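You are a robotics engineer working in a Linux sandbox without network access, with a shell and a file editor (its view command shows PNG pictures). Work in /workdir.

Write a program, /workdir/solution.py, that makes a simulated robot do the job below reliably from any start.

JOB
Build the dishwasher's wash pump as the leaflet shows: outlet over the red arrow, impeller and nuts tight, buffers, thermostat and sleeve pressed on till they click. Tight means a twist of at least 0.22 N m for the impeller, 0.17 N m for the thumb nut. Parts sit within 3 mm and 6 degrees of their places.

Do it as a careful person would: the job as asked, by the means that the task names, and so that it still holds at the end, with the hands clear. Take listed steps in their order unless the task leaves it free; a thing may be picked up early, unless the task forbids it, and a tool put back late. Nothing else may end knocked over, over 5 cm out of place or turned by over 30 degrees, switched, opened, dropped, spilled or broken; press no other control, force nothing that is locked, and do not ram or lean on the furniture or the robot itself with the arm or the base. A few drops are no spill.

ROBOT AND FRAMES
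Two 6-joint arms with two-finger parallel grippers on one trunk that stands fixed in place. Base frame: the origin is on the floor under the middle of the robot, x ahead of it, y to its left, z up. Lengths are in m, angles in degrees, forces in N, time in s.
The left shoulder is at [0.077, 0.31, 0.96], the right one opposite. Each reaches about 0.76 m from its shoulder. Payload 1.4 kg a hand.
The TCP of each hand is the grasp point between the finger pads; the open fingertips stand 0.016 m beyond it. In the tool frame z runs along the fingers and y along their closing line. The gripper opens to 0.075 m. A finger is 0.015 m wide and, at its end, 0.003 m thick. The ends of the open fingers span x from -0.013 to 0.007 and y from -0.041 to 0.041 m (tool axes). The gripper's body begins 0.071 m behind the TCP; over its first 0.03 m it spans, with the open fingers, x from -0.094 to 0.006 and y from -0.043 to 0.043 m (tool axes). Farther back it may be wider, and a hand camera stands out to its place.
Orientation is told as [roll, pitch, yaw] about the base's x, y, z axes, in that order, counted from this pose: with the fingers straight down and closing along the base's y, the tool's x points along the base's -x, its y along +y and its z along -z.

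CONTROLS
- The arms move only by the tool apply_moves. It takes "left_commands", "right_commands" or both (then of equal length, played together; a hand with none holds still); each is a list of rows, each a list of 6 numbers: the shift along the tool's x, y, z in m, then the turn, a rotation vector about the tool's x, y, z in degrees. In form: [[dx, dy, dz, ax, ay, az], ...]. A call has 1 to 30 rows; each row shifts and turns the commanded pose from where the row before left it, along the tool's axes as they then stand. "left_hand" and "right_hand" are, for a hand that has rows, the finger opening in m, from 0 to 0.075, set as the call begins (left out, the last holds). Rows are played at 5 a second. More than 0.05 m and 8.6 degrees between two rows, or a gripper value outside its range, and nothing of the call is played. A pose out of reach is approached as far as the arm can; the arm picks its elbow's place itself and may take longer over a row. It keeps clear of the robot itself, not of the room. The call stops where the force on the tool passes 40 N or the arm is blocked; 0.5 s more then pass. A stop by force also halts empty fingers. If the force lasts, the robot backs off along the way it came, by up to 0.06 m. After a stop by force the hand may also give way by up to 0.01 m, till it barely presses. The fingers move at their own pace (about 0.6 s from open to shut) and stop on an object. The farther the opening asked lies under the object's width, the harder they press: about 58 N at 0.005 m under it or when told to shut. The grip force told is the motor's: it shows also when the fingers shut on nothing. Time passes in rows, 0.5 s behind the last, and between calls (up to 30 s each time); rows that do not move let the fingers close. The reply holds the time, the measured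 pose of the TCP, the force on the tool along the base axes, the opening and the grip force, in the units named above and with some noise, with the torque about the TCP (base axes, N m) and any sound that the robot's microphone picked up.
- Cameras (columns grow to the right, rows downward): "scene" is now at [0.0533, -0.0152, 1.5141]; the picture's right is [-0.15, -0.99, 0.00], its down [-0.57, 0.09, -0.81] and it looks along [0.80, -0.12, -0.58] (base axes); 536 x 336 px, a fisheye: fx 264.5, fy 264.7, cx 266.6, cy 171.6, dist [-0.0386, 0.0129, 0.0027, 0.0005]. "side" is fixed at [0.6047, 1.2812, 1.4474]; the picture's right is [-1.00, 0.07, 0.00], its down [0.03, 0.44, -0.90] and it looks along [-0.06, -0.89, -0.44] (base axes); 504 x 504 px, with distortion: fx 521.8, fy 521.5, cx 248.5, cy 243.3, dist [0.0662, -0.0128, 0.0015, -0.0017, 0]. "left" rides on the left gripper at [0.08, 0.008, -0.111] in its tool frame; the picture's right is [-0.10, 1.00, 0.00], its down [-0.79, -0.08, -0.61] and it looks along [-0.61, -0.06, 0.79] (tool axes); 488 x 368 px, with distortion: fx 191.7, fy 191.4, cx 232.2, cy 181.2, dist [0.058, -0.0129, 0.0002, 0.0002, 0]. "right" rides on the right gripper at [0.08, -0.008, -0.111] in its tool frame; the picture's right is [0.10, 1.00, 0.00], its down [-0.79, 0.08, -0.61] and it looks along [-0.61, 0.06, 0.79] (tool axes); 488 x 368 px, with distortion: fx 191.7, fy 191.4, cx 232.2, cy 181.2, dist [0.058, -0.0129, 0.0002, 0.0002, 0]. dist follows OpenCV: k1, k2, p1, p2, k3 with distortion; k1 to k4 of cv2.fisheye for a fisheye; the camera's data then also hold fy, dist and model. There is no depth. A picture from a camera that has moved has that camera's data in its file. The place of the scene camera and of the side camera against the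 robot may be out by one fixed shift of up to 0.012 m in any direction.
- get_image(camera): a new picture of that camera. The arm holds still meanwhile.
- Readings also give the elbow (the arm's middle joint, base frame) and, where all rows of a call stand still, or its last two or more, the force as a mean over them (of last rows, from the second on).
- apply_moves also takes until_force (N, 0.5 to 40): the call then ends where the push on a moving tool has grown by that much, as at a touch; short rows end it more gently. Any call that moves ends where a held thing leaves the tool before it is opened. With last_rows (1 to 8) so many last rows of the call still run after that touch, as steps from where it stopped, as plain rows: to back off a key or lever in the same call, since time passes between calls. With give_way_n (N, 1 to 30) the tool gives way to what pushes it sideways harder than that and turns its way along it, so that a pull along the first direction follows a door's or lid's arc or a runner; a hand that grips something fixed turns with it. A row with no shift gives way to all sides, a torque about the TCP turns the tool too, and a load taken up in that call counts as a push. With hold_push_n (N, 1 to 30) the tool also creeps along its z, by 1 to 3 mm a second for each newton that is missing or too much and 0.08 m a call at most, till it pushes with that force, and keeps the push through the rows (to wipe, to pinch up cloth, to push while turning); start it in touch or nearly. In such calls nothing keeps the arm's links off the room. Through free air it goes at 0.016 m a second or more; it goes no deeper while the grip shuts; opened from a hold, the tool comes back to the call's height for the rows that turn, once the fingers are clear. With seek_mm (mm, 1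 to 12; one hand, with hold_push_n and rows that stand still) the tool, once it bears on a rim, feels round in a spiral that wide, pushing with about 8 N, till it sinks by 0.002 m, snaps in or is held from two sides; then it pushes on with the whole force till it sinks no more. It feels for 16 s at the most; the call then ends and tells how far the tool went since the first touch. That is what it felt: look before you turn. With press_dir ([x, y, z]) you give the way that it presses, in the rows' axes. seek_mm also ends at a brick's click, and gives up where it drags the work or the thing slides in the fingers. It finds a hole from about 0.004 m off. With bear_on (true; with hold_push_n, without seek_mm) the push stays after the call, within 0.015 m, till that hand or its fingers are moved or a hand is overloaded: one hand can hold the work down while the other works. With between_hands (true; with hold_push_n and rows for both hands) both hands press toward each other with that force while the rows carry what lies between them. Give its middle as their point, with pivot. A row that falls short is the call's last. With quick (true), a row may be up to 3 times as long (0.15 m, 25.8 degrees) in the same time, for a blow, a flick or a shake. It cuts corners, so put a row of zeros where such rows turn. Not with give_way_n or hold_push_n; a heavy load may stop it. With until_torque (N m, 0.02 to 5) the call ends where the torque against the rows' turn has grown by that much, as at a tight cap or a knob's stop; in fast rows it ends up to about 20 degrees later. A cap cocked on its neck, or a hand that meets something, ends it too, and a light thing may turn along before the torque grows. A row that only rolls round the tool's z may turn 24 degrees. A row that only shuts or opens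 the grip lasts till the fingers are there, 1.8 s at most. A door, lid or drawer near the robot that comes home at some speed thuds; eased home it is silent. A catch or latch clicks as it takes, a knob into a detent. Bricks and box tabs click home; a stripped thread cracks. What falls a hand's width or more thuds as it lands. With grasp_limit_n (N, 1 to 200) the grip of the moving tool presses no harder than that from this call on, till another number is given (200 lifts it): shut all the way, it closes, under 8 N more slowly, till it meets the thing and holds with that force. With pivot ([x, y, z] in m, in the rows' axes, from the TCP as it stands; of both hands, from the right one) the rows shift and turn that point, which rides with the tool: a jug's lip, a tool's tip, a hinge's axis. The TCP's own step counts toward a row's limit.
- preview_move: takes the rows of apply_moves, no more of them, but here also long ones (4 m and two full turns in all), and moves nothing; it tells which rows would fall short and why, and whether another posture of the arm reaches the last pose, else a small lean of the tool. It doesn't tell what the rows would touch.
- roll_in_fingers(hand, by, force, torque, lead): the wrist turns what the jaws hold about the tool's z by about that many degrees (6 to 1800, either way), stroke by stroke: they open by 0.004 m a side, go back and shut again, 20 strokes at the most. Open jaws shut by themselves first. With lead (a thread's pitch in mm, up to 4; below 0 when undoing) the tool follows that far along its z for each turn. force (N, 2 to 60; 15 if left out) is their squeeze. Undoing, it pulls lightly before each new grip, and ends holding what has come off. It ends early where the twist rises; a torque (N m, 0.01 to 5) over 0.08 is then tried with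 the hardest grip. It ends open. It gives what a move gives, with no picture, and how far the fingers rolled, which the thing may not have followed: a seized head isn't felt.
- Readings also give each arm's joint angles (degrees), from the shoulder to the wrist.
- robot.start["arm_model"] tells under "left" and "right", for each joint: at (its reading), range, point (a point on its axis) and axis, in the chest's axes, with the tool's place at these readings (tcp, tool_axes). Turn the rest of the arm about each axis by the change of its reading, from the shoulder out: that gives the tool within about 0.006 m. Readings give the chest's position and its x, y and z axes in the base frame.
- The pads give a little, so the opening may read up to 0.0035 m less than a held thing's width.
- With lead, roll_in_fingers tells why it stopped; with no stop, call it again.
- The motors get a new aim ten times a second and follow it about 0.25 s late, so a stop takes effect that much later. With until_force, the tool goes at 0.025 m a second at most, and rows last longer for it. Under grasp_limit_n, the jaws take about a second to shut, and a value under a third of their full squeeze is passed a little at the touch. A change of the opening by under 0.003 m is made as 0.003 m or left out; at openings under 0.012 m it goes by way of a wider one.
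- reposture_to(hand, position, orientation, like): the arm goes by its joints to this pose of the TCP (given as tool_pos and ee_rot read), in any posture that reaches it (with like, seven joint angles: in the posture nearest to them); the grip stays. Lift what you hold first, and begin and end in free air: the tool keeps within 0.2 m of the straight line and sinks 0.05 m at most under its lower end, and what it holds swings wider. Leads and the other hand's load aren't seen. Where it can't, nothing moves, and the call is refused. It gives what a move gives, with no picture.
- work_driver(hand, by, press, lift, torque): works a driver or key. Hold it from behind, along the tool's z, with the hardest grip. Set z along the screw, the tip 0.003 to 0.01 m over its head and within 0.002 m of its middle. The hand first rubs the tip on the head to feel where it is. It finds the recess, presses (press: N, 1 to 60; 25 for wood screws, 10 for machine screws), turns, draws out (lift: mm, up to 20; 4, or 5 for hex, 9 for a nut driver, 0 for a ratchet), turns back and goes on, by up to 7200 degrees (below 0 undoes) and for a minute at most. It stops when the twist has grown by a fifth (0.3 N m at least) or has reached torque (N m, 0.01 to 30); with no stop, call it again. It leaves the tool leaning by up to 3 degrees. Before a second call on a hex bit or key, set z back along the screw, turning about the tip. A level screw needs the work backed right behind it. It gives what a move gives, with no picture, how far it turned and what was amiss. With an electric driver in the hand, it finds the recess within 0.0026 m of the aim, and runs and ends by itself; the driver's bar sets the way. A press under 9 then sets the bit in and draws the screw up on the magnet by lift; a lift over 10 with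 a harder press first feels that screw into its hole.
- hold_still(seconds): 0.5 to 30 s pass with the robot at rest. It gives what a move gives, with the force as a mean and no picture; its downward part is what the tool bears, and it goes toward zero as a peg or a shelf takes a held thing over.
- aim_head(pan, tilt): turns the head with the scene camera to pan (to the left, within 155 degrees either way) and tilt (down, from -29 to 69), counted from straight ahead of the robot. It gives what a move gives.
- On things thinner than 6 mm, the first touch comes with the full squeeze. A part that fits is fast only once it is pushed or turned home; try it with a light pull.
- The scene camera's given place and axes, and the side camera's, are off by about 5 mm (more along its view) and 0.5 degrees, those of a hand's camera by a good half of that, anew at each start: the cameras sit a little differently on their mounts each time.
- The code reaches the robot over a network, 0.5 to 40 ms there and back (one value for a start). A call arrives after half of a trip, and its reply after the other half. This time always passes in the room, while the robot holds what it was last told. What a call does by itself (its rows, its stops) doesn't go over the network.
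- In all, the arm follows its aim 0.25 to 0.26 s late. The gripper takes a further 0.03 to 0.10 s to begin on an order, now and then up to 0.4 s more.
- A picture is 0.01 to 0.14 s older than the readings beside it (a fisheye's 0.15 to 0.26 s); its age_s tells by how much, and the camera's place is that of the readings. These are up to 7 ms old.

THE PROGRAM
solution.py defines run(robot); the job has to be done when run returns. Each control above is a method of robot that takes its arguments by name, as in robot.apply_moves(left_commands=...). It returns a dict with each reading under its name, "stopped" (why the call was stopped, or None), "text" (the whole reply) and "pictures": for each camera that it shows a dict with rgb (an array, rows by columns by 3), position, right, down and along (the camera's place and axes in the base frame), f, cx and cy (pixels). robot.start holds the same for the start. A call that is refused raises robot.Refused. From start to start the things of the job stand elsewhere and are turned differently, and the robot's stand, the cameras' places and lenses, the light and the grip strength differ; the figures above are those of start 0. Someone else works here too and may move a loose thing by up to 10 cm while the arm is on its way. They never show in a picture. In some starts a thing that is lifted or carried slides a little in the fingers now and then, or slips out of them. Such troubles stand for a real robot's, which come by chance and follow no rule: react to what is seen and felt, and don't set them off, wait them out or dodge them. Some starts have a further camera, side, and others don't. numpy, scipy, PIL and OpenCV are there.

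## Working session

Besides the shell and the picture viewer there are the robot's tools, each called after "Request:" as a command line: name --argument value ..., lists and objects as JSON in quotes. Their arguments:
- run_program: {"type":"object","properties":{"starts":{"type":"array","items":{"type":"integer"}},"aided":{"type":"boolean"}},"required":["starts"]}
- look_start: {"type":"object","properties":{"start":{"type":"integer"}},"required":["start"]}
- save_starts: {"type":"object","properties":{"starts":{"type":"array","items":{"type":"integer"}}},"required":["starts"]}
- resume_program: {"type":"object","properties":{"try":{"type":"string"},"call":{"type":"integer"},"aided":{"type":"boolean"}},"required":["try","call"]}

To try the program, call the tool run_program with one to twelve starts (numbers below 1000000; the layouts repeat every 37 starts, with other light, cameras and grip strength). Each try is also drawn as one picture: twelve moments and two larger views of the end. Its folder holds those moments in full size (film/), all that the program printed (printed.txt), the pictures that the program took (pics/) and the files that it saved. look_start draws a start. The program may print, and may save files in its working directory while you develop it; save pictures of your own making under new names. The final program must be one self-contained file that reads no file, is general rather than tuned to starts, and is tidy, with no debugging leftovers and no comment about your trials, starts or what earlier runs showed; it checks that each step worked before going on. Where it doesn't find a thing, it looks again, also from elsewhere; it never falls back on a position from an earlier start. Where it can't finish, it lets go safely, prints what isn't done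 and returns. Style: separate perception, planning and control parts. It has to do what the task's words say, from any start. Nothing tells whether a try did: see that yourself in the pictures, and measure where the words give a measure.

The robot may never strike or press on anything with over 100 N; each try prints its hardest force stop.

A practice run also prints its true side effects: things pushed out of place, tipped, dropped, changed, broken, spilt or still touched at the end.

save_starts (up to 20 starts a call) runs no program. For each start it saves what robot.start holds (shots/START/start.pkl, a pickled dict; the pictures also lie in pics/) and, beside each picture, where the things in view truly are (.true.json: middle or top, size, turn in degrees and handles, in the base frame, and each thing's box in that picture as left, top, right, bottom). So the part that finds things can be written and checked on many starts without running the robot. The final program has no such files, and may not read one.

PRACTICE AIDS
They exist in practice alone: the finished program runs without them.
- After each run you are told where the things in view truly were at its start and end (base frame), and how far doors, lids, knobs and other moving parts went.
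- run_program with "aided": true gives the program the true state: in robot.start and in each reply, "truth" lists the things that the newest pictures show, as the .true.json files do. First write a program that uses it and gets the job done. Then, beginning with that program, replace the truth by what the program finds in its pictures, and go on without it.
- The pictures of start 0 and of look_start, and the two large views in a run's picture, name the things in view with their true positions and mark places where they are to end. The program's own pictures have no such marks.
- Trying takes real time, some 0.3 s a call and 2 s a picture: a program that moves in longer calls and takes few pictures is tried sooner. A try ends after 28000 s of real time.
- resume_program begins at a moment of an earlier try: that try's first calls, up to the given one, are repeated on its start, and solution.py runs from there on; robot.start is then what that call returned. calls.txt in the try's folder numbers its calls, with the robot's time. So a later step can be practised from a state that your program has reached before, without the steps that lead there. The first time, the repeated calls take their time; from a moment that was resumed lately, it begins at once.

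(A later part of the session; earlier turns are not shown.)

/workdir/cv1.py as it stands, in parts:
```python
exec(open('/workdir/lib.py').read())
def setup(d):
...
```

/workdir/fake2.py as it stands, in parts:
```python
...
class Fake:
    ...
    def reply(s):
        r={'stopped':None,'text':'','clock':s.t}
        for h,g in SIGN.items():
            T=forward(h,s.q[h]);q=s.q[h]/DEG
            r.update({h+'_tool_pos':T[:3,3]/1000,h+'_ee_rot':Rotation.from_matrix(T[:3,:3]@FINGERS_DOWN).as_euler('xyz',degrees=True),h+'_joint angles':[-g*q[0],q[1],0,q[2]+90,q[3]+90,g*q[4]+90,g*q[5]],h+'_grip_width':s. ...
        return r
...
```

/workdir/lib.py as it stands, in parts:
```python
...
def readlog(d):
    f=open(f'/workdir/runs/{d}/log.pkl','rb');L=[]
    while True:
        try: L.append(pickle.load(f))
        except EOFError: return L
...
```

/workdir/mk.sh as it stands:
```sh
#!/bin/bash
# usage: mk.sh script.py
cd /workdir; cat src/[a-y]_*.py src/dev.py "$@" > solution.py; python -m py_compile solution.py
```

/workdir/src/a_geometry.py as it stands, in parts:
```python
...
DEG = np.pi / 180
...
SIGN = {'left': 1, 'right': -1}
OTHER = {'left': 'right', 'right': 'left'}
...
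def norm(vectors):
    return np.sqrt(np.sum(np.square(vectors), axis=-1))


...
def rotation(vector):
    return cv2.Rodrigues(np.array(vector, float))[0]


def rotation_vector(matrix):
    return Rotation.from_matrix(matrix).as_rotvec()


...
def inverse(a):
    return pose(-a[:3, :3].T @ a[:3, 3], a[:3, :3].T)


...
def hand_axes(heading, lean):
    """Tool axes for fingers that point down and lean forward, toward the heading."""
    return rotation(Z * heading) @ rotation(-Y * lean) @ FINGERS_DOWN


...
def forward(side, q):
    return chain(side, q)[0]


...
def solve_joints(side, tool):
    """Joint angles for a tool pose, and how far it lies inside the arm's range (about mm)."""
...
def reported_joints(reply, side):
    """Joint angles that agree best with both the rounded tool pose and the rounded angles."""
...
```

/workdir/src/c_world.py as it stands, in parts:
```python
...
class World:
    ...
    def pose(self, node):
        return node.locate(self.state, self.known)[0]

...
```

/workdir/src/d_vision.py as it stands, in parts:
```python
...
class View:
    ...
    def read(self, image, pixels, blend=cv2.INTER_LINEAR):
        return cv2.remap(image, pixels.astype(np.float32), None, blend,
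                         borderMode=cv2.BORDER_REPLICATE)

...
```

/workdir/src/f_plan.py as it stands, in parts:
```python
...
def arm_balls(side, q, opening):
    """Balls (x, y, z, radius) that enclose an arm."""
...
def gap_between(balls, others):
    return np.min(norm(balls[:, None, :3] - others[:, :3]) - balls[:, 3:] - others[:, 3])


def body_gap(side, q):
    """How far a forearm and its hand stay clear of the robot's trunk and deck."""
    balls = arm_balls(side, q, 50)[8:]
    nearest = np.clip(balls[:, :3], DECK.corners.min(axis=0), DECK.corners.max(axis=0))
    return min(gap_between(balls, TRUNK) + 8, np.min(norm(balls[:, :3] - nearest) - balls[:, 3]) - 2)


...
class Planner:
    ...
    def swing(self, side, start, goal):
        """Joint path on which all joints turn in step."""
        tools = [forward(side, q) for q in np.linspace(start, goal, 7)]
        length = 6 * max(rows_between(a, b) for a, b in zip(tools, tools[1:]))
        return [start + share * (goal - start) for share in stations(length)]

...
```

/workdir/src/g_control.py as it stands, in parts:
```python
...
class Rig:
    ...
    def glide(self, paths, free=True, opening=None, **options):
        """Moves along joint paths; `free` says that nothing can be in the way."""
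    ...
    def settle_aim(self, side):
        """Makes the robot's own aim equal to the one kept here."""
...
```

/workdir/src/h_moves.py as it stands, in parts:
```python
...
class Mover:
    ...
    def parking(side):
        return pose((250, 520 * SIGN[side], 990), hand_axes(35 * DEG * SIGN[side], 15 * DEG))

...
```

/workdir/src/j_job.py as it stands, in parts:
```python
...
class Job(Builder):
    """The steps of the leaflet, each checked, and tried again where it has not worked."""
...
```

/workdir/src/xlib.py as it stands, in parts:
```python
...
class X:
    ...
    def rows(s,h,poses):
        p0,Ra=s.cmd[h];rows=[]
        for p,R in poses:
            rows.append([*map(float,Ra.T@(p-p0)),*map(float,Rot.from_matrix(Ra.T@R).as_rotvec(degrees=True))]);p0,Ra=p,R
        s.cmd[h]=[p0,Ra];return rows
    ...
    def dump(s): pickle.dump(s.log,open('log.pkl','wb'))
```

Request:
run_program --starts '[38,43,47,51,53,57,59,60,68,70,44,46]'

```text
start 38: the program ran to its end; ended at 1514 s after 1296 calls; force stops 0; side effects: none; picture: runs/017_start38/film.png
truly, at the start (base frame, m): wash motor middle [0.42, -0.08, 0.804], turned -90.0 degrees; slinger ring middle [0.295, 0.3, 0.748], turned -90.0 degrees; seal plate middle [0.498, 0.265, 0.751], turned -90.0 degrees; seal seat middle [0.295, 0.25, 0.75], turned -90.0 degrees; spring seal middle [0.295, 0.198, 0.751], turned -90.0 degrees; housing gasket middle [0.508, 0.138, 0.754], turned -90.0 degrees; heater tube middle [0.373, 0.28, 0.758], turned -90.0 degrees; guide ring middle [0.388, 0.175, 0.754], turned -90.0 degrees; pump housing middle [0.498, -0.328, 0.781], turned -90.0 degrees; clamp ring middle [0.438, -0.455, 0.75], turned -90.0 degrees; motor capacitor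 middle [0.368, -0.282, 0.774], turned -90.0 degrees; impeller middle [0.308, 0.13, 0.752], turned -90.0 degrees; thumb nut middle [0.295, -0.3, 0.751], turned -90.0 degrees; thumb nut middle [0.239, -0.391, 0.747], turned -46.0 degrees; thumb nut middle [0.289, -0.466, 0.751], turned -62.0 degrees; thermostat middle [0.303, -0.357, 0.751], turned 90.0 degrees
truly, at the end (base frame, m): wash motor middle [0.387, -0.039, 0.804], turned -88.0 degrees; slinger ring middle [0.386, -0.039, 0.797], turned -161.0 degrees; seal plate middle [0.397, -0.039, 0.809], turned -88.0 degrees; seal seat middle [0.387, -0.04, 0.813], turned -61.0 degrees; spring seal middle [0.386, -0.039, 0.826], turned -61.0 degrees; housing gasket middle [0.386, -0.039, 0.809], turned -144.0 degrees; heater tube middle [0.386, -0.039, 0.821], turned -67.0 degrees; guide ring middle [0.385, -0.039, 0.839], turned -108.0 degrees; pump housing middle [0.397, -0.046, 0.848], turned -88.0 degrees; clamp ring middle [0.387, -0.039, 0.869], turned -40.0 degrees; motor capacitor middle [0.424, 0.045, 0.779], turned -42.0 degrees; impeller middle [0.387, -0.039, 0.841], turned -81.0 degrees; thumb nut middle [0.442, -0.037, 0.866], turned 179.0 degrees; thumb nut middle [0.36, -0.089, 0.87], turned -129.0 degrees; thumb nut middle [0.357, 0.008, 0.866], turned 42.0 degrees; thermostat middle [0.353, -0.04, 0.874], turned -88.0 degrees
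FAILED 14 a move fell short

start 43: the program ran to its end; ended at 1413 s after 1186 calls; force stops 0; side effects: none; picture: runs/017_start43/film.png
truly, at the start (base frame, m): wash motor middle [0.47, -0.08, 0.804], turned -90.0 degrees; slinger ring middle [0.335, 0.383, 0.745], turned -111.0 degrees; seal plate middle [0.548, 0.265, 0.751], turned -90.0 degrees; seal seat middle [0.345, 0.25, 0.75], turned -90.0 degrees; spring seal middle [0.345, 0.198, 0.751], turned -90.0 degrees; housing gasket middle [0.558, 0.138, 0.754], turned -90.0 degrees; heater tube middle [0.423, 0.28, 0.758], turned -90.0 degrees; guide ring middle [0.438, 0.175, 0.754], turned -90.0 degrees; pump housing middle [0.548, -0.328, 0.781], turned -90.0 degrees; clamp ring middle [0.488, -0.455, 0.75], turned -90.0 degrees; motor capacitor middle [0.418, -0.282, 0.774], turned -90.0 degrees; impeller middle [0.358, 0.13, 0.752], turned -90.0 degrees; thumb nut middle [0.345, -0.3, 0.751], turned -90.0 degrees; thumb nut middle [0.395, -0.349, 0.751], turned -11.0 degrees; thumb nut middle [0.345, -0.42, 0.751], turned -90.0 degrees; thermostat middle [0.329, -0.48, 0.751], turned -10.0 degrees
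truly, at the end (base frame, m): wash motor middle [0.402, -0.035, 0.804], turned -89.0 degrees; slinger ring middle [0.402, -0.036, 0.797], turned -147.0 degrees; seal plate middle [0.413, -0.034, 0.809], turned -89.0 degrees; seal seat middle [0.402, -0.035, 0.813], turned -111.0 degrees; spring seal middle [0.402, -0.035, 0.826], turned -119.0 degrees; housing gasket middle [0.402, -0.034, 0.809], turned -159.0 degrees; heater tube middle [0.402, -0.035, 0.821], turned -97.0 degrees; guide ring middle [0.403, -0.035, 0.839], turned -124.0 degrees; pump housing middle [0.412, -0.043, 0.848], turned -89.0 degrees; clamp ring middle [0.403, -0.034, 0.869], turned -41.0 degrees; motor capacitor middle [0.44, 0.048, 0.779], turned -43.0 degrees; impeller middle [0.402, -0.035, 0.841], turned -84.0 degrees; thumb nut middle [0.375, -0.084, 0.866], turned -71.0 degrees; thumb nut middle [0.458, -0.034, 0.866], turned -65.0 degrees; thumb nut middle [0.373, 0.013, 0.866], turned -12.0 degrees; thermostat middle [0.368, -0.036, 0.873], turned 37.0 degrees

start 47: the program ran to its end; ended at 1947 s after 1575 calls; force stops 0; side effects: none; picture: runs/017_start47/film.png
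truly, at the start (base frame, m): wash motor middle [0.471, -0.036, 0.804], turned -90.0 degrees; slinger ring middle [0.345, 0.35, 0.748], turned -90.0 degrees; seal plate middle [0.548, 0.315, 0.751], turned -90.0 degrees; seal seat middle [0.345, 0.3, 0.75], turned -90.0 degrees; spring seal middle [0.345, 0.248, 0.751], turned -90.0 degrees; housing gasket middle [0.558, 0.188, 0.754], turned -90.0 degrees; heater tube middle [0.423, 0.33, 0.758], turned -90.0 degrees; guide ring middle [0.438, 0.225, 0.754], turned -90.0 degrees; pump housing middle [0.548, -0.278, 0.781], turned -90.0 degrees; clamp ring middle [0.488, -0.405, 0.75], turned -90.0 degrees; motor capacitor middle [0.418, -0.232, 0.774], turned -90.0 degrees; impeller middle [0.358, 0.18, 0.752], turned -90.0 degrees; thumb nut middle [0.345, -0.25, 0.751], turned -90.0 degrees; thumb nut middle [0.48, -0.517, 0.747], turned 164.0 degrees; thumb nut middle [0.338, -0.409, 0.751], turned -79.0 degrees; thermostat middle [0.336, -0.321, 0.751], turned -135.0 degrees
truly, at the end (base frame, m): wash motor middle [0.393, -0.006, 0.804], turned -92.0 degrees; slinger ring middle [0.392, -0.005, 0.797], turned -163.0 degrees; seal plate middle [0.402, -0.006, 0.809], turned -92.0 degrees; seal seat middle [0.393, -0.005, 0.813], turned -118.0 degrees; spring seal middle [0.393, -0.005, 0.826], turned -119.0 degrees; housing gasket middle [0.392, -0.005, 0.809], turned -146.0 degrees; heater tube middle [0.393, -0.006, 0.821], turned -84.0 degrees; guide ring middle [0.393, -0.006, 0.839], turned -104.0 degrees; pump housing middle [0.402, -0.013, 0.848], turned -92.0 degrees; clamp ring middle [0.393, -0.005, 0.869], turned -23.0 degrees; motor capacitor middle [0.435, 0.075, 0.779], turned -132.0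 degrees; impeller middle [0.393, -0.006, 0.841], turned -111.0 degrees; thumb nut middle [0.449, -0.007, 0.866], turned 23.0 degrees; thumb nut middle [0.363, -0.053, 0.866], turned -64.0 degrees; thumb nut middle [0.366, 0.044, 0.866], turned 18.0 degrees; thermostat middle [0.359, -0.004, 0.874], turned -117.0 degrees

start 51: the program ran to its end; ended at 2701 s after 1763 calls; force stops 0; side effects: wp nut1 is still touched; picture: runs/017_start51/film.png
truly, at the start (base frame, m): wash motor middle [0.474, -0.054, 0.804], turned -91.0 degrees; slinger ring middle [0.345, 0.35, 0.748], turned -90.0 degrees; seal plate middle [0.548, 0.315, 0.751], turned -90.0 degrees; seal seat middle [0.345, 0.3, 0.75], turned -90.0 degrees; spring seal middle [0.345, 0.248, 0.751], turned -90.0 degrees; housing gasket middle [0.558, 0.188, 0.754], turned -90.0 degrees; heater tube middle [0.423, 0.33, 0.758], turned -90.0 degrees; guide ring middle [0.438, 0.225, 0.754], turned -90.0 degrees; pump housing middle [0.548, -0.278, 0.781], turned -90.0 degrees; clamp ring middle [0.488, -0.405, 0.75], turned -90.0 degrees; motor capacitor middle [0.418, -0.232, 0.774], turned -90.0 degrees; impeller middle [0.358, 0.18, 0.752], turned -90.0 degrees; thumb nut middle [0.345, -0.25, 0.751], turned -90.0 degrees; thumb nut middle [0.29, -0.402, 0.747], turned 103.0 degrees; thumb nut middle [0.461, -0.3, 0.751], turned -103.0 degrees; thermostat middle [0.468, -0.257, 0.751], turned -168.0 degrees
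truly, at the end (base frame, m): wash motor middle [0.414, -0.001, 0.804], turned -88.0 degrees; slinger ring middle [0.413, -0.002, 0.797], turned -145.0 degrees; seal plate middle [0.423, -0.002, 0.809], turned -88.0 degrees; seal seat middle [0.413, -0.002, 0.813], turned -139.0 degrees; spring seal middle [0.413, -0.001, 0.826], turned -114.0 degrees; housing gasket middle [0.412, -0.002, 0.81], turned -130.0 degrees; heater tube middle [0.413, -0.001, 0.821], turned -133.0 degrees; guide ring middle [0.413, -0.001, 0.839], turned -103.0 degrees; pump housing middle [0.424, -0.008, 0.849], turned -88.0 degrees; clamp ring middle [0.501, -0.086, 0.76], turned 15.0 degrees; motor capacitor middle [0.45, 0.082, 0.779], turned -59.0 degrees; impeller middle [0.414, -0.001, 0.841], turned -98.0 degrees; thumb nut middle [0.469, 0.0, 0.865], turned -146.0 degrees; thumb nut middle [0.383, 0.046, 0.869], turned 35.0 degrees; thumb nut middle [0.452, -0.115, 0.761], turned 11.0 degrees; thermostat middle [0.43, -0.203, 0.759], turned -81.0 degrees

start 53: the program ran to its end; ended at 136 s after 93 calls; force stops 0; side effects: none; picture: runs/017_start53/film.png
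truly, at the start (base frame, m): wash motor middle [0.524, 0.003, 0.804], turned -91.0 degrees; slinger ring middle [0.395, 0.4, 0.748], turned -90.0 degrees; seal plate middle [0.598, 0.365, 0.751], turned -90.0 degrees; seal seat middle [0.395, 0.35, 0.75], turned -90.0 degrees; spring seal middle [0.395, 0.298, 0.751], turned -90.0 degrees; housing gasket middle [0.608, 0.238, 0.754], turned -90.0 degrees; heater tube middle [0.473, 0.38, 0.758], turned -90.0 degrees; guide ring middle [0.488, 0.275, 0.754], turned -90.0 degrees; pump housing middle [0.598, -0.228, 0.781], turned -90.0 degrees; clamp ring middle [0.538, -0.355, 0.75], turned -90.0 degrees; motor capacitor middle [0.468, -0.182, 0.774], turned -90.0 degrees; impeller middle [0.408, 0.23, 0.752], turned -90.0 degrees; thumb nut middle [0.395, -0.2, 0.751], turned -90.0 degrees; thumb nut middle [0.461, -0.474, 0.747], turned -6.0 degrees; thumb nut middle [0.374, -0.364, 0.751], turned 178.0 degrees; thermostat middle [0.342, -0.216, 0.747], turned -63.0 degrees
truly, at the end (base frame, m): wash motor middle [0.418, 0.023, 0.804], turned -57.0 degrees; slinger ring middle [0.395, 0.4, 0.748], turned -90.0 degrees; seal plate middle [0.598, 0.365, 0.751], turned -90.0 degrees; seal seat middle [0.395, 0.35, 0.75], turned -90.0 degrees; spring seal middle [0.395, 0.298, 0.751], turned -90.0 degrees; housing gasket middle [0.608, 0.238, 0.754], turned -90.0 degrees; heater tube middle [0.473, 0.38, 0.758], turned -90.0 degrees; guide ring middle [0.488, 0.275, 0.754], turned -90.0 degrees; pump housing middle [0.598, -0.228, 0.781], turned -90.0 degrees; clamp ring middle [0.538, -0.355, 0.75], turned -90.0 degrees; motor capacitor middle [0.468, -0.182, 0.774], turned -90.0 degrees; impeller middle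 [0.408, 0.23, 0.752], turned -90.0 degrees; thumb nut middle [0.395, -0.2, 0.751], turned -90.0 degrees; thumb nut middle [0.461, -0.474, 0.747], turned -6.0 degrees; thumb nut middle [0.374, -0.364, 0.751], turned 178.0 degrees; thermostat middle [0.342, -0.216, 0.747], turned -63.0 degrees

start 57: the program ran to its end; ended at 2107 s after 1788 calls; force stops 0; side effects: none; picture: runs/017_start57/film.png
truly, at the start (base frame, m): wash motor middle [0.574, 0.056, 0.804], turned -92.0 degrees; slinger ring middle [0.445, 0.45, 0.748], turned -90.0 degrees; seal plate middle [0.648, 0.415, 0.751], turned -90.0 degrees; seal seat middle [0.414, 0.524, 0.746], turned 110.0 degrees; spring seal middle [0.445, 0.348, 0.751], turned -90.0 degrees; housing gasket middle [0.658, 0.288, 0.754], turned -90.0 degrees; heater tube middle [0.523, 0.43, 0.758], turned -90.0 degrees; guide ring middle [0.538, 0.325, 0.754], turned -90.0 degrees; pump housing middle [0.648, -0.178, 0.781], turned -90.0 degrees; clamp ring middle [0.588, -0.305, 0.75], turned -90.0 degrees; motor capacitor middle [0.518, -0.132, 0.774], turned -90.0 degrees; impeller middle [0.458, 0.28, 0.752], turned -90.0 degrees; thumb nut middle [0.445, -0.15, 0.751], turned -90.0 degrees; thumb nut middle [0.445, -0.21, 0.751], turned -90.0 degrees; thumb nut middle [0.39, -0.243, 0.747], turned -119.0 degrees; thermostat middle [0.502, -0.197, 0.751], turned 140.0 degrees
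truly, at the end (base frame, m): wash motor middle [0.47, 0.03, 0.804], turned -84.0 degrees; slinger ring middle [0.469, 0.03, 0.797], turned -143.0 degrees; seal plate middle [0.465, 0.02, 0.809], turned 156.0 degrees; seal seat middle [0.47, 0.029, 0.813], turned 55.0 degrees; spring seal middle [0.469, 0.03, 0.826], turned -128.0 degrees; housing gasket middle [0.469, 0.029, 0.809], turned -166.0 degrees; heater tube middle [0.47, 0.029, 0.821], turned -90.0 degrees; guide ring middle [0.469, 0.029, 0.839], turned -118.0 degrees; pump housing middle [0.48, 0.023, 0.848], turned -84.0 degrees; clamp ring middle [0.47, 0.03, 0.869], turned -55.0 degrees; motor capacitor middle [0.502, 0.115, 0.779], turned -71.0 degrees; impeller middle [0.47, 0.03, 0.841], turned -104.0 degrees; thumb nut middle [0.437, 0.075, 0.866], turned -55.0 degrees; thumb nut middle [0.447, -0.021, 0.866], turned -43.0 degrees; thumb nut middle [0.525, 0.035, 0.866], turned 169.0 degrees; thermostat middle [0.502, -0.197, 0.751], turned 49.0 degrees
FAILED 1 no hand can bring the buffer to its place
FAILED 8 the gasket does not get home
FAILED 17 no hand can bring the thermostat to its place

start 59: the program ran to its end; ended at 2709 s after 1070 calls; force stops 0; side effects: none; picture: runs/017_start59/film.png
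truly, at the start (base frame, m): wash motor middle [0.523, 0.108, 0.804], turned -91.0 degrees; slinger ring middle [0.355, 0.583, 0.745], turned 17.0 degrees; seal plate middle [0.598, 0.465, 0.751], turned -90.0 degrees; seal seat middle [0.395, 0.45, 0.75], turned -90.0 degrees; spring seal middle [0.373, 0.398, 0.751], turned -99.0 degrees; housing gasket middle [0.608, 0.338, 0.754], turned -90.0 degrees; heater tube middle [0.473, 0.48, 0.758], turned -90.0 degrees; guide ring middle [0.488, 0.375, 0.754], turned -90.0 degrees; pump housing middle [0.598, -0.128, 0.781], turned -90.0 degrees; clamp ring middle [0.538, -0.255, 0.75], turned -90.0 degrees; motor capacitor middle [0.468, -0.082, 0.774], turned -90.0 degrees; impeller middle [0.408, 0.33, 0.752], turned -90.0 degrees; thumb nut middle [0.395, -0.1, 0.751], turned -90.0 degrees; thumb nut middle [0.395, -0.16, 0.751], turned -90.0 degrees; thumb nut middle [0.355, -0.152, 0.753], turned -91.0 degrees; thermostat middle [0.52, -0.149, 0.751], turned -179.0 degrees
truly, at the end (base frame, m): wash motor middle [0.419, 0.08, 0.804], turned -84.0 degrees; slinger ring middle [0.419, 0.08, 0.797], turned -58.0 degrees; seal plate middle [0.416, 0.07, 0.809], turned 156.0 degrees; seal seat middle [0.42, 0.079, 0.813], turned -142.0 degrees; spring seal middle [0.419, 0.08, 0.826], turned -149.0 degrees; housing gasket middle [0.419, 0.08, 0.809], turned -139.0 degrees; heater tube middle [0.421, 0.08, 0.821], turned -116.0 degrees; guide ring middle [0.42, 0.079, 0.839], turned -134.0 degrees; pump housing middle [0.43, 0.073, 0.848], turned -84.0 degrees; clamp ring middle [0.638, 0.07, 0.754], turned 122.0 degrees; motor capacitor middle [0.451, 0.165, 0.779], turned -75.0 degrees; impeller middle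 [0.419, 0.08, 0.841], turned -106.0 degrees; thumb nut middle [0.546, 0.057, 0.758], turned 50.0 degrees; thumb nut middle [0.521, 0.053, 0.762], turned 134.0 degrees; thumb nut middle [0.417, -0.082, 0.766], turned -75.0 degrees; thermostat middle [0.695, 0.06, 0.755], turned -37.0 degrees
FAILED 1 a move fell short
FAILED 12 no hand can bring the nut to its place
FAILED 13 no hand can bring the nut to its place
FAILED 14 no hand can bring the nut to its place
FAILED 15 no hand can bring the nut to its place
FAILED 16 no hand can bring the nut to its place

start 60: the program ran to its end; ended at 1471 s after 1217 calls; force stops 0; side effects: none; picture: runs/017_start60/film.png
truly, at the start (base frame, m): wash motor middle [0.524, 0.057, 0.804], turned -92.0 degrees; slinger ring middle [0.4, 0.453, 0.748], turned -91.0 degrees; seal plate middle [0.602, 0.416, 0.751], turned -91.0 degrees; seal seat middle [0.421, 0.531, 0.746], turned 54.0 degrees; spring seal middle [0.399, 0.351, 0.751], turned -91.0 degrees; housing gasket middle [0.611, 0.288, 0.754], turned -91.0 degrees; heater tube middle [0.478, 0.432, 0.758], turned -91.0 degrees; guide ring middle [0.492, 0.327, 0.754], turned -91.0 degrees; pump housing middle [0.598, -0.178, 0.781], turned -90.0 degrees; clamp ring middle [0.538, -0.305, 0.75], turned -90.0 degrees; motor capacitor middle [0.468, -0.132, 0.774], turned -90.0 degrees; impeller middle [0.411, 0.283, 0.752], turned -91.0 degrees; thumb nut middle [0.395, -0.15, 0.751], turned -90.0 degrees; thumb nut middle [0.39, -0.377, 0.747], turned 7.0 degrees; thumb nut middle [0.336, -0.17, 0.747], turned 110.0 degrees; thermostat middle [0.38, -0.321, 0.751], turned -44.0 degrees
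truly, at the end (base frame, m): wash motor middle [0.42, 0.03, 0.804], turned -87.0 degrees; seal plate middle [0.416, 0.022, 0.809], turned 153.0 degrees; spring seal middle [0.42, 0.03, 0.826], turned -165.0 degrees; housing gasket middle [0.42, 0.031, 0.809], turned -179.0 degrees; heater tube middle [0.421, 0.03, 0.821], turned -103.0 degrees; guide ring middle [0.422, 0.03, 0.839], turned -134.0 degrees; pump housing middle [0.431, 0.023, 0.848], turned -87.0 degrees; clamp ring middle [0.42, 0.03, 0.869], turned -44.0 degrees; motor capacitor middle [0.456, 0.115, 0.779], turned -59.0 degrees; impeller middle [0.42, 0.03, 0.841], turned -133.0 degrees; thumb nut middle [0.39, 0.077, 0.866], turned -16.0 degrees; thumb nut middle [0.395, -0.02, 0.866], turned 118.0 degrees; thumb nut middle [0.476, 0.033, 0.866], turned 55.0 degrees; thermostat middle [0.387, 0.029, 0.873], turned 160.0 degrees; inlet sleeve middle [0.421, 0.03, 0.879], turned -48.0 degrees; rubber buffer middle [0.373, -0.057, 0.759], turned 166.0 degrees

start 68: the program ran to its end; ended at 2707 s after 1499 calls; force stops 0; side effects: none; picture: runs/017_start68/film.png
truly, at the start (base frame, m): wash motor middle [0.47, -0.03, 0.804], turned -90.0 degrees; slinger ring middle [0.345, 0.35, 0.748], turned -90.0 degrees; seal plate middle [0.548, 0.315, 0.751], turned -90.0 degrees; seal seat middle [0.345, 0.3, 0.75], turned -90.0 degrees; spring seal middle [0.345, 0.248, 0.751], turned -90.0 degrees; housing gasket middle [0.558, 0.188, 0.754], turned -90.0 degrees; heater tube middle [0.423, 0.33, 0.758], turned -90.0 degrees; guide ring middle [0.438, 0.225, 0.754], turned -90.0 degrees; pump housing middle [0.548, -0.278, 0.781], turned -90.0 degrees; clamp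 ring middle [0.488, -0.405, 0.75], turned -90.0 degrees; motor capacitor middle [0.418, -0.232, 0.774], turned -90.0 degrees; impeller middle [0.358, 0.18, 0.752], turned -90.0 degrees; thumb nut middle [0.345, -0.25, 0.751], turned -90.0 degrees; thumb nut middle [0.284, -0.274, 0.749], turned 25.0 degrees; thumb nut middle [0.286, -0.351, 0.747], turned 106.0 degrees; thermostat middle [0.329, -0.381, 0.751], turned 121.0 degrees
truly, at the end (base frame, m): wash motor middle [0.355, -0.046, 0.804], turned -62.0 degrees; slinger ring middle [0.355, -0.046, 0.797], turned -137.0 degrees; seal plate middle [0.364, -0.042, 0.809], turned -62.0 degrees; seal seat middle [0.355, -0.046, 0.813], turned -110.0 degrees; spring seal middle [0.356, -0.046, 0.826], turned -71.0 degrees; housing gasket middle [0.354, -0.047, 0.81], turned -96.0 degrees; heater tube middle [0.355, -0.047, 0.821], turned -108.0 degrees; guide ring middle [0.355, -0.047, 0.839], turned -96.0 degrees; pump housing middle [0.368, -0.049, 0.85], turned -62.0 degrees; clamp ring middle [0.488, -0.405, 0.75], turned -90.0 degrees; motor capacitor middle [0.352, 0.045, 0.779], turned -32.0 degrees; impeller middle [0.355, -0.046, 0.841], turned -74.0 degrees; thumb nut middle [0.405, -0.02, 0.865], turned 35.0 degrees; thumb nut middle [0.284, -0.274, 0.749], turned 25.0 degrees; thumb nut middle [0.308, -0.017, 0.87], turned 41.0 degrees; thermostat middle [0.33, -0.38, 0.751], turned 32.0 degrees
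FAILED 13 a move fell short
FAILED 14 the motor is not in sight
FAILED 15 the motor is not in sight

start 70: the program ran to its end; ended at 1697 s after 1437 calls; force stops 0; side effects: none; picture: runs/017_start70/film.png
truly, at the start (base frame, m): wash motor middle [0.57, 0.12, 0.804], turned -90.0 degrees; slinger ring middle [0.445, 0.5, 0.748], turned -90.0 degrees; seal plate middle [0.648, 0.465, 0.751], turned -90.0 degrees; seal seat middle [0.445, 0.45, 0.75], turned -90.0 degrees; spring seal middle [0.411, 0.585, 0.747], turned -63.0 degrees; housing gasket middle [0.658, 0.338, 0.754], turned -90.0 degrees; heater tube middle [0.523, 0.48, 0.758], turned -90.0 degrees; guide ring middle [0.538, 0.375, 0.754], turned -90.0 degrees; pump housing middle [0.648, -0.128, 0.781], turned -90.0 degrees; clamp ring middle [0.588, -0.255, 0.75], turned -90.0 degrees; motor capacitor middle [0.518, -0.082, 0.774], turned -90.0 degrees; impeller middle [0.458, 0.33, 0.752], turned -90.0 degrees; thumb nut middle [0.445, -0.1, 0.751], turned -90.0 degrees; thumb nut middle [0.388, -0.131, 0.747], turned -41.0 degrees; thumb nut middle [0.445, -0.22, 0.751], turned -90.0 degrees; thermostat middle [0.496, -0.123, 0.751], turned -172.0 degrees
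truly, at the end (base frame, m): wash motor middle [0.464, 0.077, 0.804], turned -90.0 degrees; slinger ring middle [0.464, 0.078, 0.797], turned -159.0 degrees; seal plate middle [0.474, 0.077, 0.809], turned -90.0 degrees; seal seat middle [0.464, 0.077, 0.813], turned -134.0 degrees; spring seal middle [0.464, 0.078, 0.826], turned -122.0 degrees; housing gasket middle [0.464, 0.077, 0.809], turned -107.0 degrees; heater tube middle [0.465, 0.077, 0.821], turned -115.0 degrees; guide ring middle [0.464, 0.077, 0.839], turned 144.0 degrees; pump housing middle [0.474, 0.07, 0.848], turned -90.0 degrees; clamp ring middle [0.465, 0.078, 0.869], turned -77.0 degrees; motor capacitor middle [0.505, 0.16, 0.779], turned -81.0 degrees; impeller middle [0.464, 0.077, 0.841], turned -114.0 degrees; thumb nut middle [0.436, 0.029, 0.866], turned -14.0 degrees; thumb nut middle [0.52, 0.077, 0.866], turned 65.0 degrees; thumb nut middle [0.436, 0.126, 0.866], turned -10.0 degrees; thermostat middle [0.43, 0.078, 0.874], turned -108.0 degrees

start 44: the program ran to its end; ended at 1787 s after 1185 calls; force stops 1, the hardest at 40 N; side effects: wp slinger on the floor; picture: runs/017_start44/film.png
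truly, at the start (base frame, m): wash motor middle [0.52, 0.12, 0.804], turned -90.0 degrees; slinger ring middle [0.359, 0.585, 0.745], turned -102.0 degrees; seal plate middle [0.598, 0.465, 0.751], turned -90.0 degrees; seal seat middle [0.395, 0.45, 0.75], turned -90.0 degrees; spring seal middle [0.395, 0.398, 0.751], turned -90.0 degrees; housing gasket middle [0.608, 0.338, 0.754], turned -90.0 degrees; heater tube middle [0.473, 0.48, 0.758], turned -90.0 degrees; guide ring middle [0.488, 0.375, 0.754], turned -90.0 degrees; pump housing middle [0.598, -0.128, 0.781], turned -90.0 degrees; clamp ring middle [0.538, -0.255, 0.75], turned -90.0 degrees; motor capacitor middle [0.468, -0.082, 0.774], turned -90.0 degrees; impeller middle [0.408, 0.33, 0.752], turned -90.0 degrees; thumb nut middle [0.395, -0.1, 0.751], turned -90.0 degrees; thumb nut middle [0.383, -0.158, 0.751], turned -18.0 degrees; thumb nut middle [0.336, -0.147, 0.747], turned -2.0 degrees; thermostat middle [0.458, -0.345, 0.747], turned -27.0 degrees
truly, at the end (base frame, m): wash motor middle [0.424, 0.081, 0.804], turned -79.0 degrees; seal plate middle [0.421, 0.073, 0.809], turned 161.0 degrees; seal seat middle [0.424, 0.081, 0.813], turned -101.0 degrees; spring seal middle [0.424, 0.081, 0.826], turned -130.0 degrees; housing gasket middle [0.425, 0.082, 0.809], turned -168.0 degrees; heater tube middle [0.424, 0.081, 0.821], turned -91.0 degrees; guide ring middle [0.424, 0.081, 0.839], turned -136.0 degrees; pump housing middle [0.452, -0.072, 0.786], turned -89.0 degrees; clamp ring middle [0.538, -0.256, 0.75], turned -90.0 degrees; motor capacitor middle [0.448, 0.169, 0.779], turned -62.0 degrees; impeller middle [0.424, 0.081, 0.841], turned -153.0 degrees; thumb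 nut middle [0.395, -0.101, 0.751], turned -90.0 degrees; thumb nut middle [0.384, -0.152, 0.751], turned -4.0 degrees; thumb nut middle [0.336, -0.147, 0.747], turned -2.0 degrees; thermostat middle [0.458, -0.345, 0.747], turned -27.0 degrees; inlet sleeve middle [0.643, -0.337, 0.76], turned -146.0 degrees
FAILED 3 the slinger is not where it seemed to be
FAILED 11 the housing is not to be found

start 46: the program ran to its end; ended at 1560 s after 1295 calls; force stops 0; side effects: none; picture: runs/017_start46/film.png
truly, at the start (base frame, m): wash motor middle [0.57, 0.07, 0.804], turned -90.0 degrees; slinger ring middle [0.445, 0.45, 0.748], turned -90.0 degrees; seal plate middle [0.648, 0.415, 0.751], turned -90.0 degrees; seal seat middle [0.445, 0.4, 0.75], turned -90.0 degrees; spring seal middle [0.422, 0.338, 0.751], turned -148.0 degrees; housing gasket middle [0.658, 0.288, 0.754], turned -90.0 degrees; heater tube middle [0.523, 0.43, 0.758], turned -90.0 degrees; guide ring middle [0.538, 0.325, 0.754], turned -90.0 degrees; pump housing middle [0.648, -0.178, 0.781], turned -90.0 degrees; clamp ring middle [0.588, -0.305, 0.75], turned -90.0 degrees; motor capacitor middle [0.518, -0.132, 0.774], turned -90.0 degrees; impeller middle [0.458, 0.28, 0.752], turned -90.0 degrees; thumb nut middle [0.445, -0.15, 0.751], turned -90.0 degrees; thumb nut middle [0.445, -0.21, 0.751], turned -90.0 degrees; thumb nut middle [0.424, -0.266, 0.751], turned -7.0 degrees; thermostat middle [0.455, -0.409, 0.747], turned 136.0 degrees
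truly, at the end (base frame, m): wash motor middle [0.469, 0.031, 0.804], turned -82.0 degrees; slinger ring middle [0.469, 0.031, 0.797], turned -145.0 degrees; seal plate middle [0.465, 0.022, 0.809], turned 158.0 degrees; seal seat middle [0.469, 0.031, 0.813], turned -150.0 degrees; spring seal middle [0.47, 0.031, 0.826], turned 166.0 degrees; housing gasket middle [0.468, 0.031, 0.809], turned -111.0 degrees; heater tube middle [0.468, 0.032, 0.821], turned -125.0 degrees; guide ring middle [0.467, 0.032, 0.839], turned -125.0 degrees; pump housing middle [0.48, 0.025, 0.848], turned -83.0 degrees; clamp ring middle [0.469, 0.031, 0.869], turned -62.0 degrees; motor capacitor middle [0.498, 0.118, 0.779], turned -70.0 degrees; impeller middle [0.469, 0.031, 0.841], turned -104.0 degrees; thumb nut middle [0.525, 0.039, 0.866], turned 176.0 degrees; thumb nut middle [0.435, 0.075, 0.866], turned -16.0 degrees; thumb nut middle [0.448, -0.021, 0.866], turned 63.0 degrees; thermostat middle [0.435, 0.027, 0.874], turned -151.0 degrees
```

```bash
cd /workdir; for s in 43 47 60 70 46 38; do echo "== $s"; grep -E "TROUBLE|FAILED|Error|File|END|cut|astray|examined|SOUND.*thud" runs/017_start$s/notes.txt | cut -c1-150 | head -24; done
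```

```text
== 43
1022 1238.5 cut stopped in row 3 (right hand): the held thing left the tool; the commanded pose is now the measured one []
1023 1239.2 TROUBLE stopped in row 3 (right hand): the held thing left the tool; the commanded pose is now the measured one
1034 1257.6 examined sleeve [[  -0.     -0.      1.  ]
1045 1268.7 TROUBLE the fingers do not get to the sleeve
1054 1283.7 examined sleeve [[  -0.     -0.      1.  ]
1141 1365.3 cut stopped in row 3 (right hand): the held thing left the tool; the commanded pose is now the measured one []
1142 1366.0 TROUBLE stopped in row 3 (right hand): the held thing left the tool; the commanded pose is now the measured one
1186 1412.7 END 4133.50 177.39
== 47
  56   77.8 TROUBLE the buffer sits badly in the fingers
 168  196.4 TROUBLE the capacitor sits badly in the fingers
 232  287.4 TROUBLE the capacitor is not to be found
 243  311.4 examined capacitor [[  -0.81   -0.59    0.02]
 269  358.1 examined capacitor None 
 269  358.1 TROUBLE the capacitor is not where it seemed to be
 281  386.2 examined capacitor [[  -0.12   -0.99    0.  ]
 302  422.4 examined capacitor [[   0.92    0.39   -0.  ]
 331  467.0 examined capacitor None 
 331  467.0 TROUBLE the capacitor is not where it seemed to be
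 343  493.8 examined capacitor [[   0.86   -0.51    0.01]
 368  526.4 examined capacitor [[  -0.     -0.01    1.  ]
1048 1240.2 TROUBLE the fingers did not close on the nut
1371 1736.2 cut None [('right hand out of reach, approached as far as the arm can', 'row 5 (row 5: joint 4 at its end (1 is at the shoulder); short by
1372 1736.9 TROUBLE a move fell short
1575 1947.3 END 5524.39 263.24
== 60
 619  674.1 TROUBLE the guide ring sits badly in the fingers
1217 1471.1 END 4577.55 182.24
== 70
  58   80.9 TROUBLE the buffer has shifted in the fingers
 206  231.6 cut None [('right hand out of reach, approached as far as the arm can', 'row 21 (row 21: the arm would meet the other arm; short by 0.004 
 207  232.3 TROUBLE a move fell short
 695  756.6 SOUND heard thud
 695  756.6 cut stopped in row 11 (left hand): the held thing left the tool; the commanded pose is now the measured one []
 697  758.1 TROUBLE stopped in row 11 (left hand): the held thing left the tool; the commanded pose is now the measured one
 947 1074.1 astray right [-0.16  1.51 -2.17  2.69  0.25  0.29]
 952 1082.1 astray right [-0.25  1.   -1.98  2.76  0.65  0.43]
 957 1089.9 astray right [-0.23  0.99 -1.95  2.58  0.51  0.34]
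 961 1093.8 TROUBLE the fingers did not close on the nut
1339 1584.6 TROUBLE the fingers do not get to the sleeve
1384 1639.3 SOUND heard thud
1384 1639.3 cut stopped in row 11 (right hand): the held thing left the tool; the commanded pose is now the measured one []
1385 1640.0 TROUBLE stopped in row 11 (right hand): the held thing left the tool; the commanded pose is now the measured one
1437 1697.4 END 5073.08 192.07
== 46
  23   38.2 TROUBLE the fingers do not get to the motor
 839  993.3 cut stopped in row 4 (left hand): the held thing left the tool; the commanded pose is now the measured one []
 841  995.1 TROUBLE stopped in row 4 (left hand): the held thing left the tool; the commanded pose is now the measured one
1295 1560.4 END 4698.95 166.95
== 38
 385  404.6 TROUBLE the fingers do not get to the impeller
 399  435.7 examined impeller [[  0.    -0.     1.  ]
 777  900.6 astray right [ 0.14  1.83 -4.35  2.82  0.09  0.14]
 779  902.2 cut None [('right hand out of reach, approached as far as the arm can', 'row 2 (row 2: joint 4 at its end (1 is at the shoulder); short by
 780  902.9 TROUBLE a move fell short
 814  945.4 TROUBLE the fingers do not get to the nut
 852  987.1 astray right [ 0.18  0.93 -0.82  1.3  -0.2   3.59]
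 906 1091.6 examined nut [[   0.02   -0.05    1.  ]
 917 1101.7 TROUBLE the fingers do not get to the nut
 926 1115.9 examined nut [[   0.03   -0.04    1.  ]
 938 1127.0 TROUBLE the fingers do not get to the nut
 947 1140.9 examined nut [[   0.01   -0.06    1.  ]
 957 1150.5 TROUBLE the fingers do not get to the nut
 966 1164.1 examined nut [[   0.03   -0.01    1.  ]
 982 1182.2 astray right [ 0.09 -2.01  0.51 -1.3   0.05  0.11]
1009 1202.5 cut None [('right hand out of reach, approached as far as the arm can', 'row 6 (row 6: the arm would meet the other arm; short by 0.004 m 
1010 1203.3 TROUBLE a move fell short
1013 1205.8 cut None [('right hand out of reach, approached as far as the arm can', 'row 1 (row 1: the arm would meet the other arm; short by 0.007 m 
1014 1206.6 TROUBLE a move fell short
1015 1207.3 cut None [('right hand out of reach, approached as far as the arm can', 'row 1 (row 1: the arm would meet the other arm; short by 0.01 m a
1016 1208.0 TROUBLE a move fell short
1017 1208.8 cut None [('right hand out of reach, approached as far as the arm can', 'row 1 (row 1: the arm would meet the other arm; short by 0.011 m 
1018 1209.5 TROUBLE a move fell short
1019 1210.2 cut None [('right hand out of reach, approached as far as the arm can', 'row 1 (row 1: the arm would meet the other arm; short by 0.011 m 
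```

```bash
cd /workdir; grep -h END runs/017_*/notes.txt | tr '\n' ';'; echo; for s in 53 57 59; do echo "== $s"; grep -E "TROUBLE|FAILED|Error|File|END|cut|astray|examined|SOUND.*thud|dragged|motor now" runs/017_start$s/notes.txt | cut -c1-130 | awk '{k=$3$4$5$6$7$8$9; if(k==p){c++} else {if(c>0)print "   x"c; c=0; print}; p=k}' | head -32; done
```

```text
1296 1513.8 END 4220.22 199.68;1186 1412.7 END 4133.50 177.39;1185 1786.9 END 3024.29 508.87;1295 1560.4 END 4698.95 166.95;1575 1947.3 END 5524.39 263.24;1763 2701.3 END 10984.69 231.53;  93  136.0 END 252.18 44.94;1788 2107.1 END 7931.34 256.88;1055 2709.3 END 5105.53 1688.96;1217 1471.1 END 4577.55 182.24;1499 2707.0 END 5572.48 1307.41;1437 1697.4 END 5073.08 192.07;
== 53
  59   88.9 dragged 117.35 119.58 14.94
  78  116.7 TROUBLE the motor is not in sight
  File "solution.py", line 2702, in set_up
  File "solution.py", line 2170, in find_motor
  File "solution.py", line 3019, in run
    job.set_up();note('motor now',w.place(w.motor))
  File "solution.py", line 2707, in set_up
  File "solution.py", line 2170, in find_motor
  93  136.0 END 252.18 44.94
== 57
  43   66.3 dragged 119.44 123.03 14.81
  47   70.6 motor now [475.85  30.66 740.01]
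  94  112.6 TROUBLE no hand can bring the buffer to its place
   x11
 138  175.9 FAILED 1 no hand can bring the buffer to its place
 794  849.3 FAILED 8 the gasket does not get home
 907  958.5 astray right [-0.02 -2.85 -0.28 -0.61  0.45  0.25]
1313 1474.8 cut stopped in row 4 (left hand): the held thing left the tool; the commanded pose is now the measured one []
1315 1476.7 TROUBLE stopped in row 4 (left hand): the held thing left the tool; the commanded pose is now the measured one
1445 1673.5 cut stopped in row 6 (left hand): the held thing left the tool; the commanded pose is now the measured one []
1447 1675.3 TROUBLE stopped in row 6 (left hand): the held thing left the tool; the commanded pose is now the measured one
1573 1866.3 astray right [ 0.01 -1.49  3.82 -2.72 -0.    0.57]
1618 1914.6 TROUBLE no hand can bring the thermostat to its place
   x11
1662 1974.5 FAILED 17 no hand can bring the thermostat to its place
1788 2107.1 END 7931.34 256.88
== 59
  41   62.9 dragged 121.48 120.98 15.81
  45   66.7 motor now [421.23  79.11 740.01]
 110  141.6 cut None [('right hand out of reach, approached as far as the arm can', 'row 18 (row 18: the arm would meet the other 
 110  141.6 TROUBLE a move fell short
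 112  143.4 cut None [('right hand out of reach, approached as far as the arm can', 'row 1 (row 1: the arm would meet the other ar
 112  143.4 TROUBLE a move fell short
 114  144.5 cut None [('right hand out of reach, approached as far as the arm can', 'row 1 (row 1: the arm would meet the other ar
 114  144.5 TROUBLE a move fell short
 116  145.6 cut None [('right hand out of reach, approached as far as the arm can', 'row 1 (row 1: the arm would meet the other ar
 116  145.6 TROUBLE a move fell short
 118  146.7 cut None [('right hand out of reach, approached as far as the arm can', 'row 1 (row 1: the arm would meet the other ar
 118  146.7 TROUBLE a move fell short
 120  147.8 cut None [('right hand out of reach, approached as far as the arm can', 'row 1 (row 1: the arm would meet the other ar
 120  147.8 TROUBLE a move fell short
 122  149.0 cut None [('right hand out of reach, approached as far as the arm can', 'row 1 (row 1: the arm would meet the other ar
 122  149.0 TROUBLE a move fell short
 124  150.1 cut None [('right hand out of reach, approached as far as the arm can', 'row 1 (row 1: the arm would meet the other ar
 124  150.1 TROUBLE a move fell short
 126  151.2 cut None [('right hand out of reach, approached as far as the arm can', 'row 1 (row 1: the arm would meet the other ar
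 126  151.2 TROUBLE a move fell short
 128  152.3 cut None [('right hand out of reach, approached as far as the arm can', 'row 1 (row 1: the arm would meet the other ar
 128  152.3 TROUBLE a move fell short
 130  153.5 cut None [('right hand out of reach, approached as far as the arm can', 'row 1 (row 1: the arm would meet the other ar
 130  153.5 TROUBLE a move fell short
 132  154.6 cut None [('right hand out of reach, approached as far as the arm can', 'row 1 (row 1: the arm would meet the other ar
 132  154.6 TROUBLE a move fell short
 132  154.6 FAILED 1 a move fell short
 134  155.7 cut None [('right hand out of reach, approached as far as the arm can', 'row 1 (row 1: the arm would meet the other ar
   x2
 695  778.3 astray left [-0.1  -3.35  0.11 -0.6   0.56 -0.59]
 699  785.4 cut stopped in row 13 (left hand): the held thing left the tool; the commanded pose is now the measured one []
 700  786.2 TROUBLE stopped in row 13 (left hand): the held thing left the tool; the commanded pose is now the measured one
```

```bash
cd /workdir; export OMP_NUM_THREADS=1 OPENBLAS_NUM_THREADS=1; cat > an3.py <<'E'
exec(open('/workdir/lib.py').read())
import re
seen=set();out=[]
for d in sorted(glob.glob('/workdir/runs/01[2-7]_*')):
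    d=d.split('/')[-1]
    if 'out of reach' not in open(f'/workdir/runs/{d}/notes.txt').read(): continue
    L=readlog(d);last=-9
    for n,(name,kw,r) in enumerate(L):
        ks=[k for k in r if 'out of reach' in k]
        if ks:
            if n-last>6:
                q={s:reported_joints(r,s) for s in SIGN};B={s:arm_balls(s,q[s],r[s+'_grip_width']*1000) for s in SIGN}
                G=norm(B['left'][:,None,:3]-B['right'][:,:3])-B['left'][:,3:]-B['right'][:,3];i,j=np.unravel_index(G.argmin(),G.shape)
                print(d,n,[k[:5] for k in kw if 'comm' in k],ks[0][:5],re.sub(r'\s+',' ',str(r[ks[0]]))[:150],'| gap %.0f'%G.min(),i,j)
                if 'other arm' in str(r[ks[0]]): out.append((d,n,q,{s:r[s+'_grip_width']*1000 for s in SIGN}))
            last=n
    del L
pickle.dump(out,open('tmp/meet.pkl','wb'))
E
python an3.py
```

```text
015_start15 1562 ['right'] right row 4 (row 4: joint 4 at its end (1 is at the shoulder); short by 0.007 m and 0.0 degrees) | gap 66 22 21
015_start2 46 ['right', 'left_'] left  row 18 (row 18: the arm would meet the robot's body; short by 0.019 m and 0.0 degrees) | gap 28 17 17
015_start22 135 ['right'] right row 17 (row 17: the arm would meet the other arm; short by 0.016 m and 2.0 degrees) | gap 17 21 18
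015_start22 190 ['left_'] left  row 2 (row 2: the arm would meet the robot's body; short by 0.004 m and 1.0 degrees) | gap 101 21 23
015_start22 222 ['left_'] left  row 2 (row 2: the arm would meet the robot's body; short by 0.004 m and 0.0 degrees) | gap 420 14 0
015_start22 289 ['left_'] left  row 2 (row 2: the arm would meet the robot's body; short by 0.005 m and 1.0 degrees) | gap 426 14 0
015_start22 311 ['left_'] left  row 2 (row 2: the arm would meet the robot's body; short by 0.008 m and 1.0 degrees) | gap 449 21 0
015_start22 337 ['left_'] left  row 2 (row 2: the arm would meet the robot's body; short by 0.005 m and 1.0 degrees) | gap 423 14 0
017_start38 779 ['right'] right row 2 (row 2: joint 4 at its end (1 is at the shoulder); short by 0.005 m and 1.0 degrees) | gap 53 22 21
017_start38 1009 ['right'] right row 6 (row 6: the arm would meet the other arm; short by 0.004 m and 10.0 degrees) | gap 45 21 11
017_start47 1371 ['right'] right row 5 (row 5: joint 4 at its end (1 is at the shoulder); short by 0.009 m and 0.0 degrees) | gap 231 23 17
017_start51 79 ['right'] right row 1 (row 1: joint 6 at its end (1 is at the shoulder); short by 0.003 m and 2.0 degrees) | gap 82 23 16
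017_start59 110 ['right'] right row 18 (row 18: the arm would meet the other arm; short by 0.013 m and 1.0 degrees) | gap 30 21 17
017_start68 885 ['right'] right row 3 (row 3: the arm would meet the robot's body; short by 0.006 m and 2.0 degrees) | gap 470 23 17
017_start68 934 ['right'] right row 7 (row 7: the arm would meet the other arm; short by 0.001 m and 3.0 degrees) | gap 50 23 17
017_start70 206 ['right'] right row 21 (row 21: the arm would meet the other arm; short by 0.004 m and 0.0 degrees) | gap 30 21 19
```

```bash
cd /workdir; export OMP_NUM_THREADS=1 OPENBLAS_NUM_THREADS=1; cat > x10.py <<'E'
def run(robot):
    s=int(os.getcwd().split('start')[-1]);rnd=np.random.default_rng(s);job=Job(robot);rig=job.rig;w=job.world;out=[];shown=0
    for side in SIGN: rig.settle_aim(side)
    def rand_tool(side,y):
        return pose((rnd.uniform(300,480),y,rnd.uniform(930,1000)),hand_axes(rnd.uniform(-70,70)*DEG,rnd.uniform(0,55)*DEG)@rotation(Z*rnd.uniform(-70,70)*DEG))
    t0=time.time()
    for k in range(14):
        still=['left','right'][k%2];mover=OTHER[still];sg=SIGN[still]
        while True:
            a=rand_tool(still,sg*rnd.uniform(-10,120));b=rand_tool(mover,-sg*rnd.uniform(330,400));qa,ma=solve_joints(still,a);qb,mb=solve_joints(mover,b)
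            if min(ma,mb)>10 and min(body_gap(still,qa),body_gap(mover,qb))>15 and gap_between(arm_balls(still,qa,75),arm_balls(mover,qb,75))>90: break
        try:
            for side,q in ((mover,qb),(still,qa)): rig.glide({side:job.planner.swing(side,rig.arms[side].q,q)},opening=[75,75,30,30][k%4])
        except Trouble as e: print('move',e);continue
        for j in range(45):
            for _ in range(300):
                c=rand_tool(mover,0);c[:3,3]=a[:3,3]+rnd.normal(size=3)*(50,40,50)+(-20,0,20)
                if j%5==4: c[:3,3]=(rnd.uniform(150,260),-sg*rnd.uniform(60,450),rnd.uniform(745,900))
                qc,mc=solve_joints(mover,c)
                if mc>5: break
            else: continue
            arm=rig.arms[mover];Q=np.linspace(arm.aim,qc,200)
            g=np.array([min(gap_between(arm_balls(still,qa,50),arm_balls(mover,q,50)),body_gap(mover,q)+35) for q in Q[::4]])
            if g.min()>15: continue
            i0=4*max(int(np.argmax(g<75))-1,1);i1=4*int(np.argmax(g<15))+8
            path=list(np.linspace(arm.aim,Q[i0],6)[1:])+list(np.linspace(Q[i0],Q[min(i1,199)],25)[1:]);last=forward(mover,arm.aim);rows=[]
            for q in path:
                T=forward(mover,q);ch=inverse(last)@T;rows.append(np.r_[ch[:3,3]/1000,rotation_vector(ch[:3,:3])/DEG].tolist());last=T
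            try: r=robot.preview_move(**{mover+'_commands':rows})
            except robot.Refused as e: print('refused',e);continue
            r.pop('pictures',None)
            if shown<3: print(r);shown+=1
            out.append(dict(mover=mover,still_q=rig.arms[still].q,still_aim=rig.arms[still].aim,path=path,reply=r,op={x:w.hands[x].opening for x in SIGN}))
        pickle.dump(out,open('prev.pkl','wb'))
        try: rig.glide({still:job.planner.swing(still,rig.arms[still].q,solve_joints(still,job.parking(still))[0])})
        except Trouble as e: print('park',e)
    print(len(out),time.time()-t0)
E
./mk.sh x10.py
```

```text
(no output)
```

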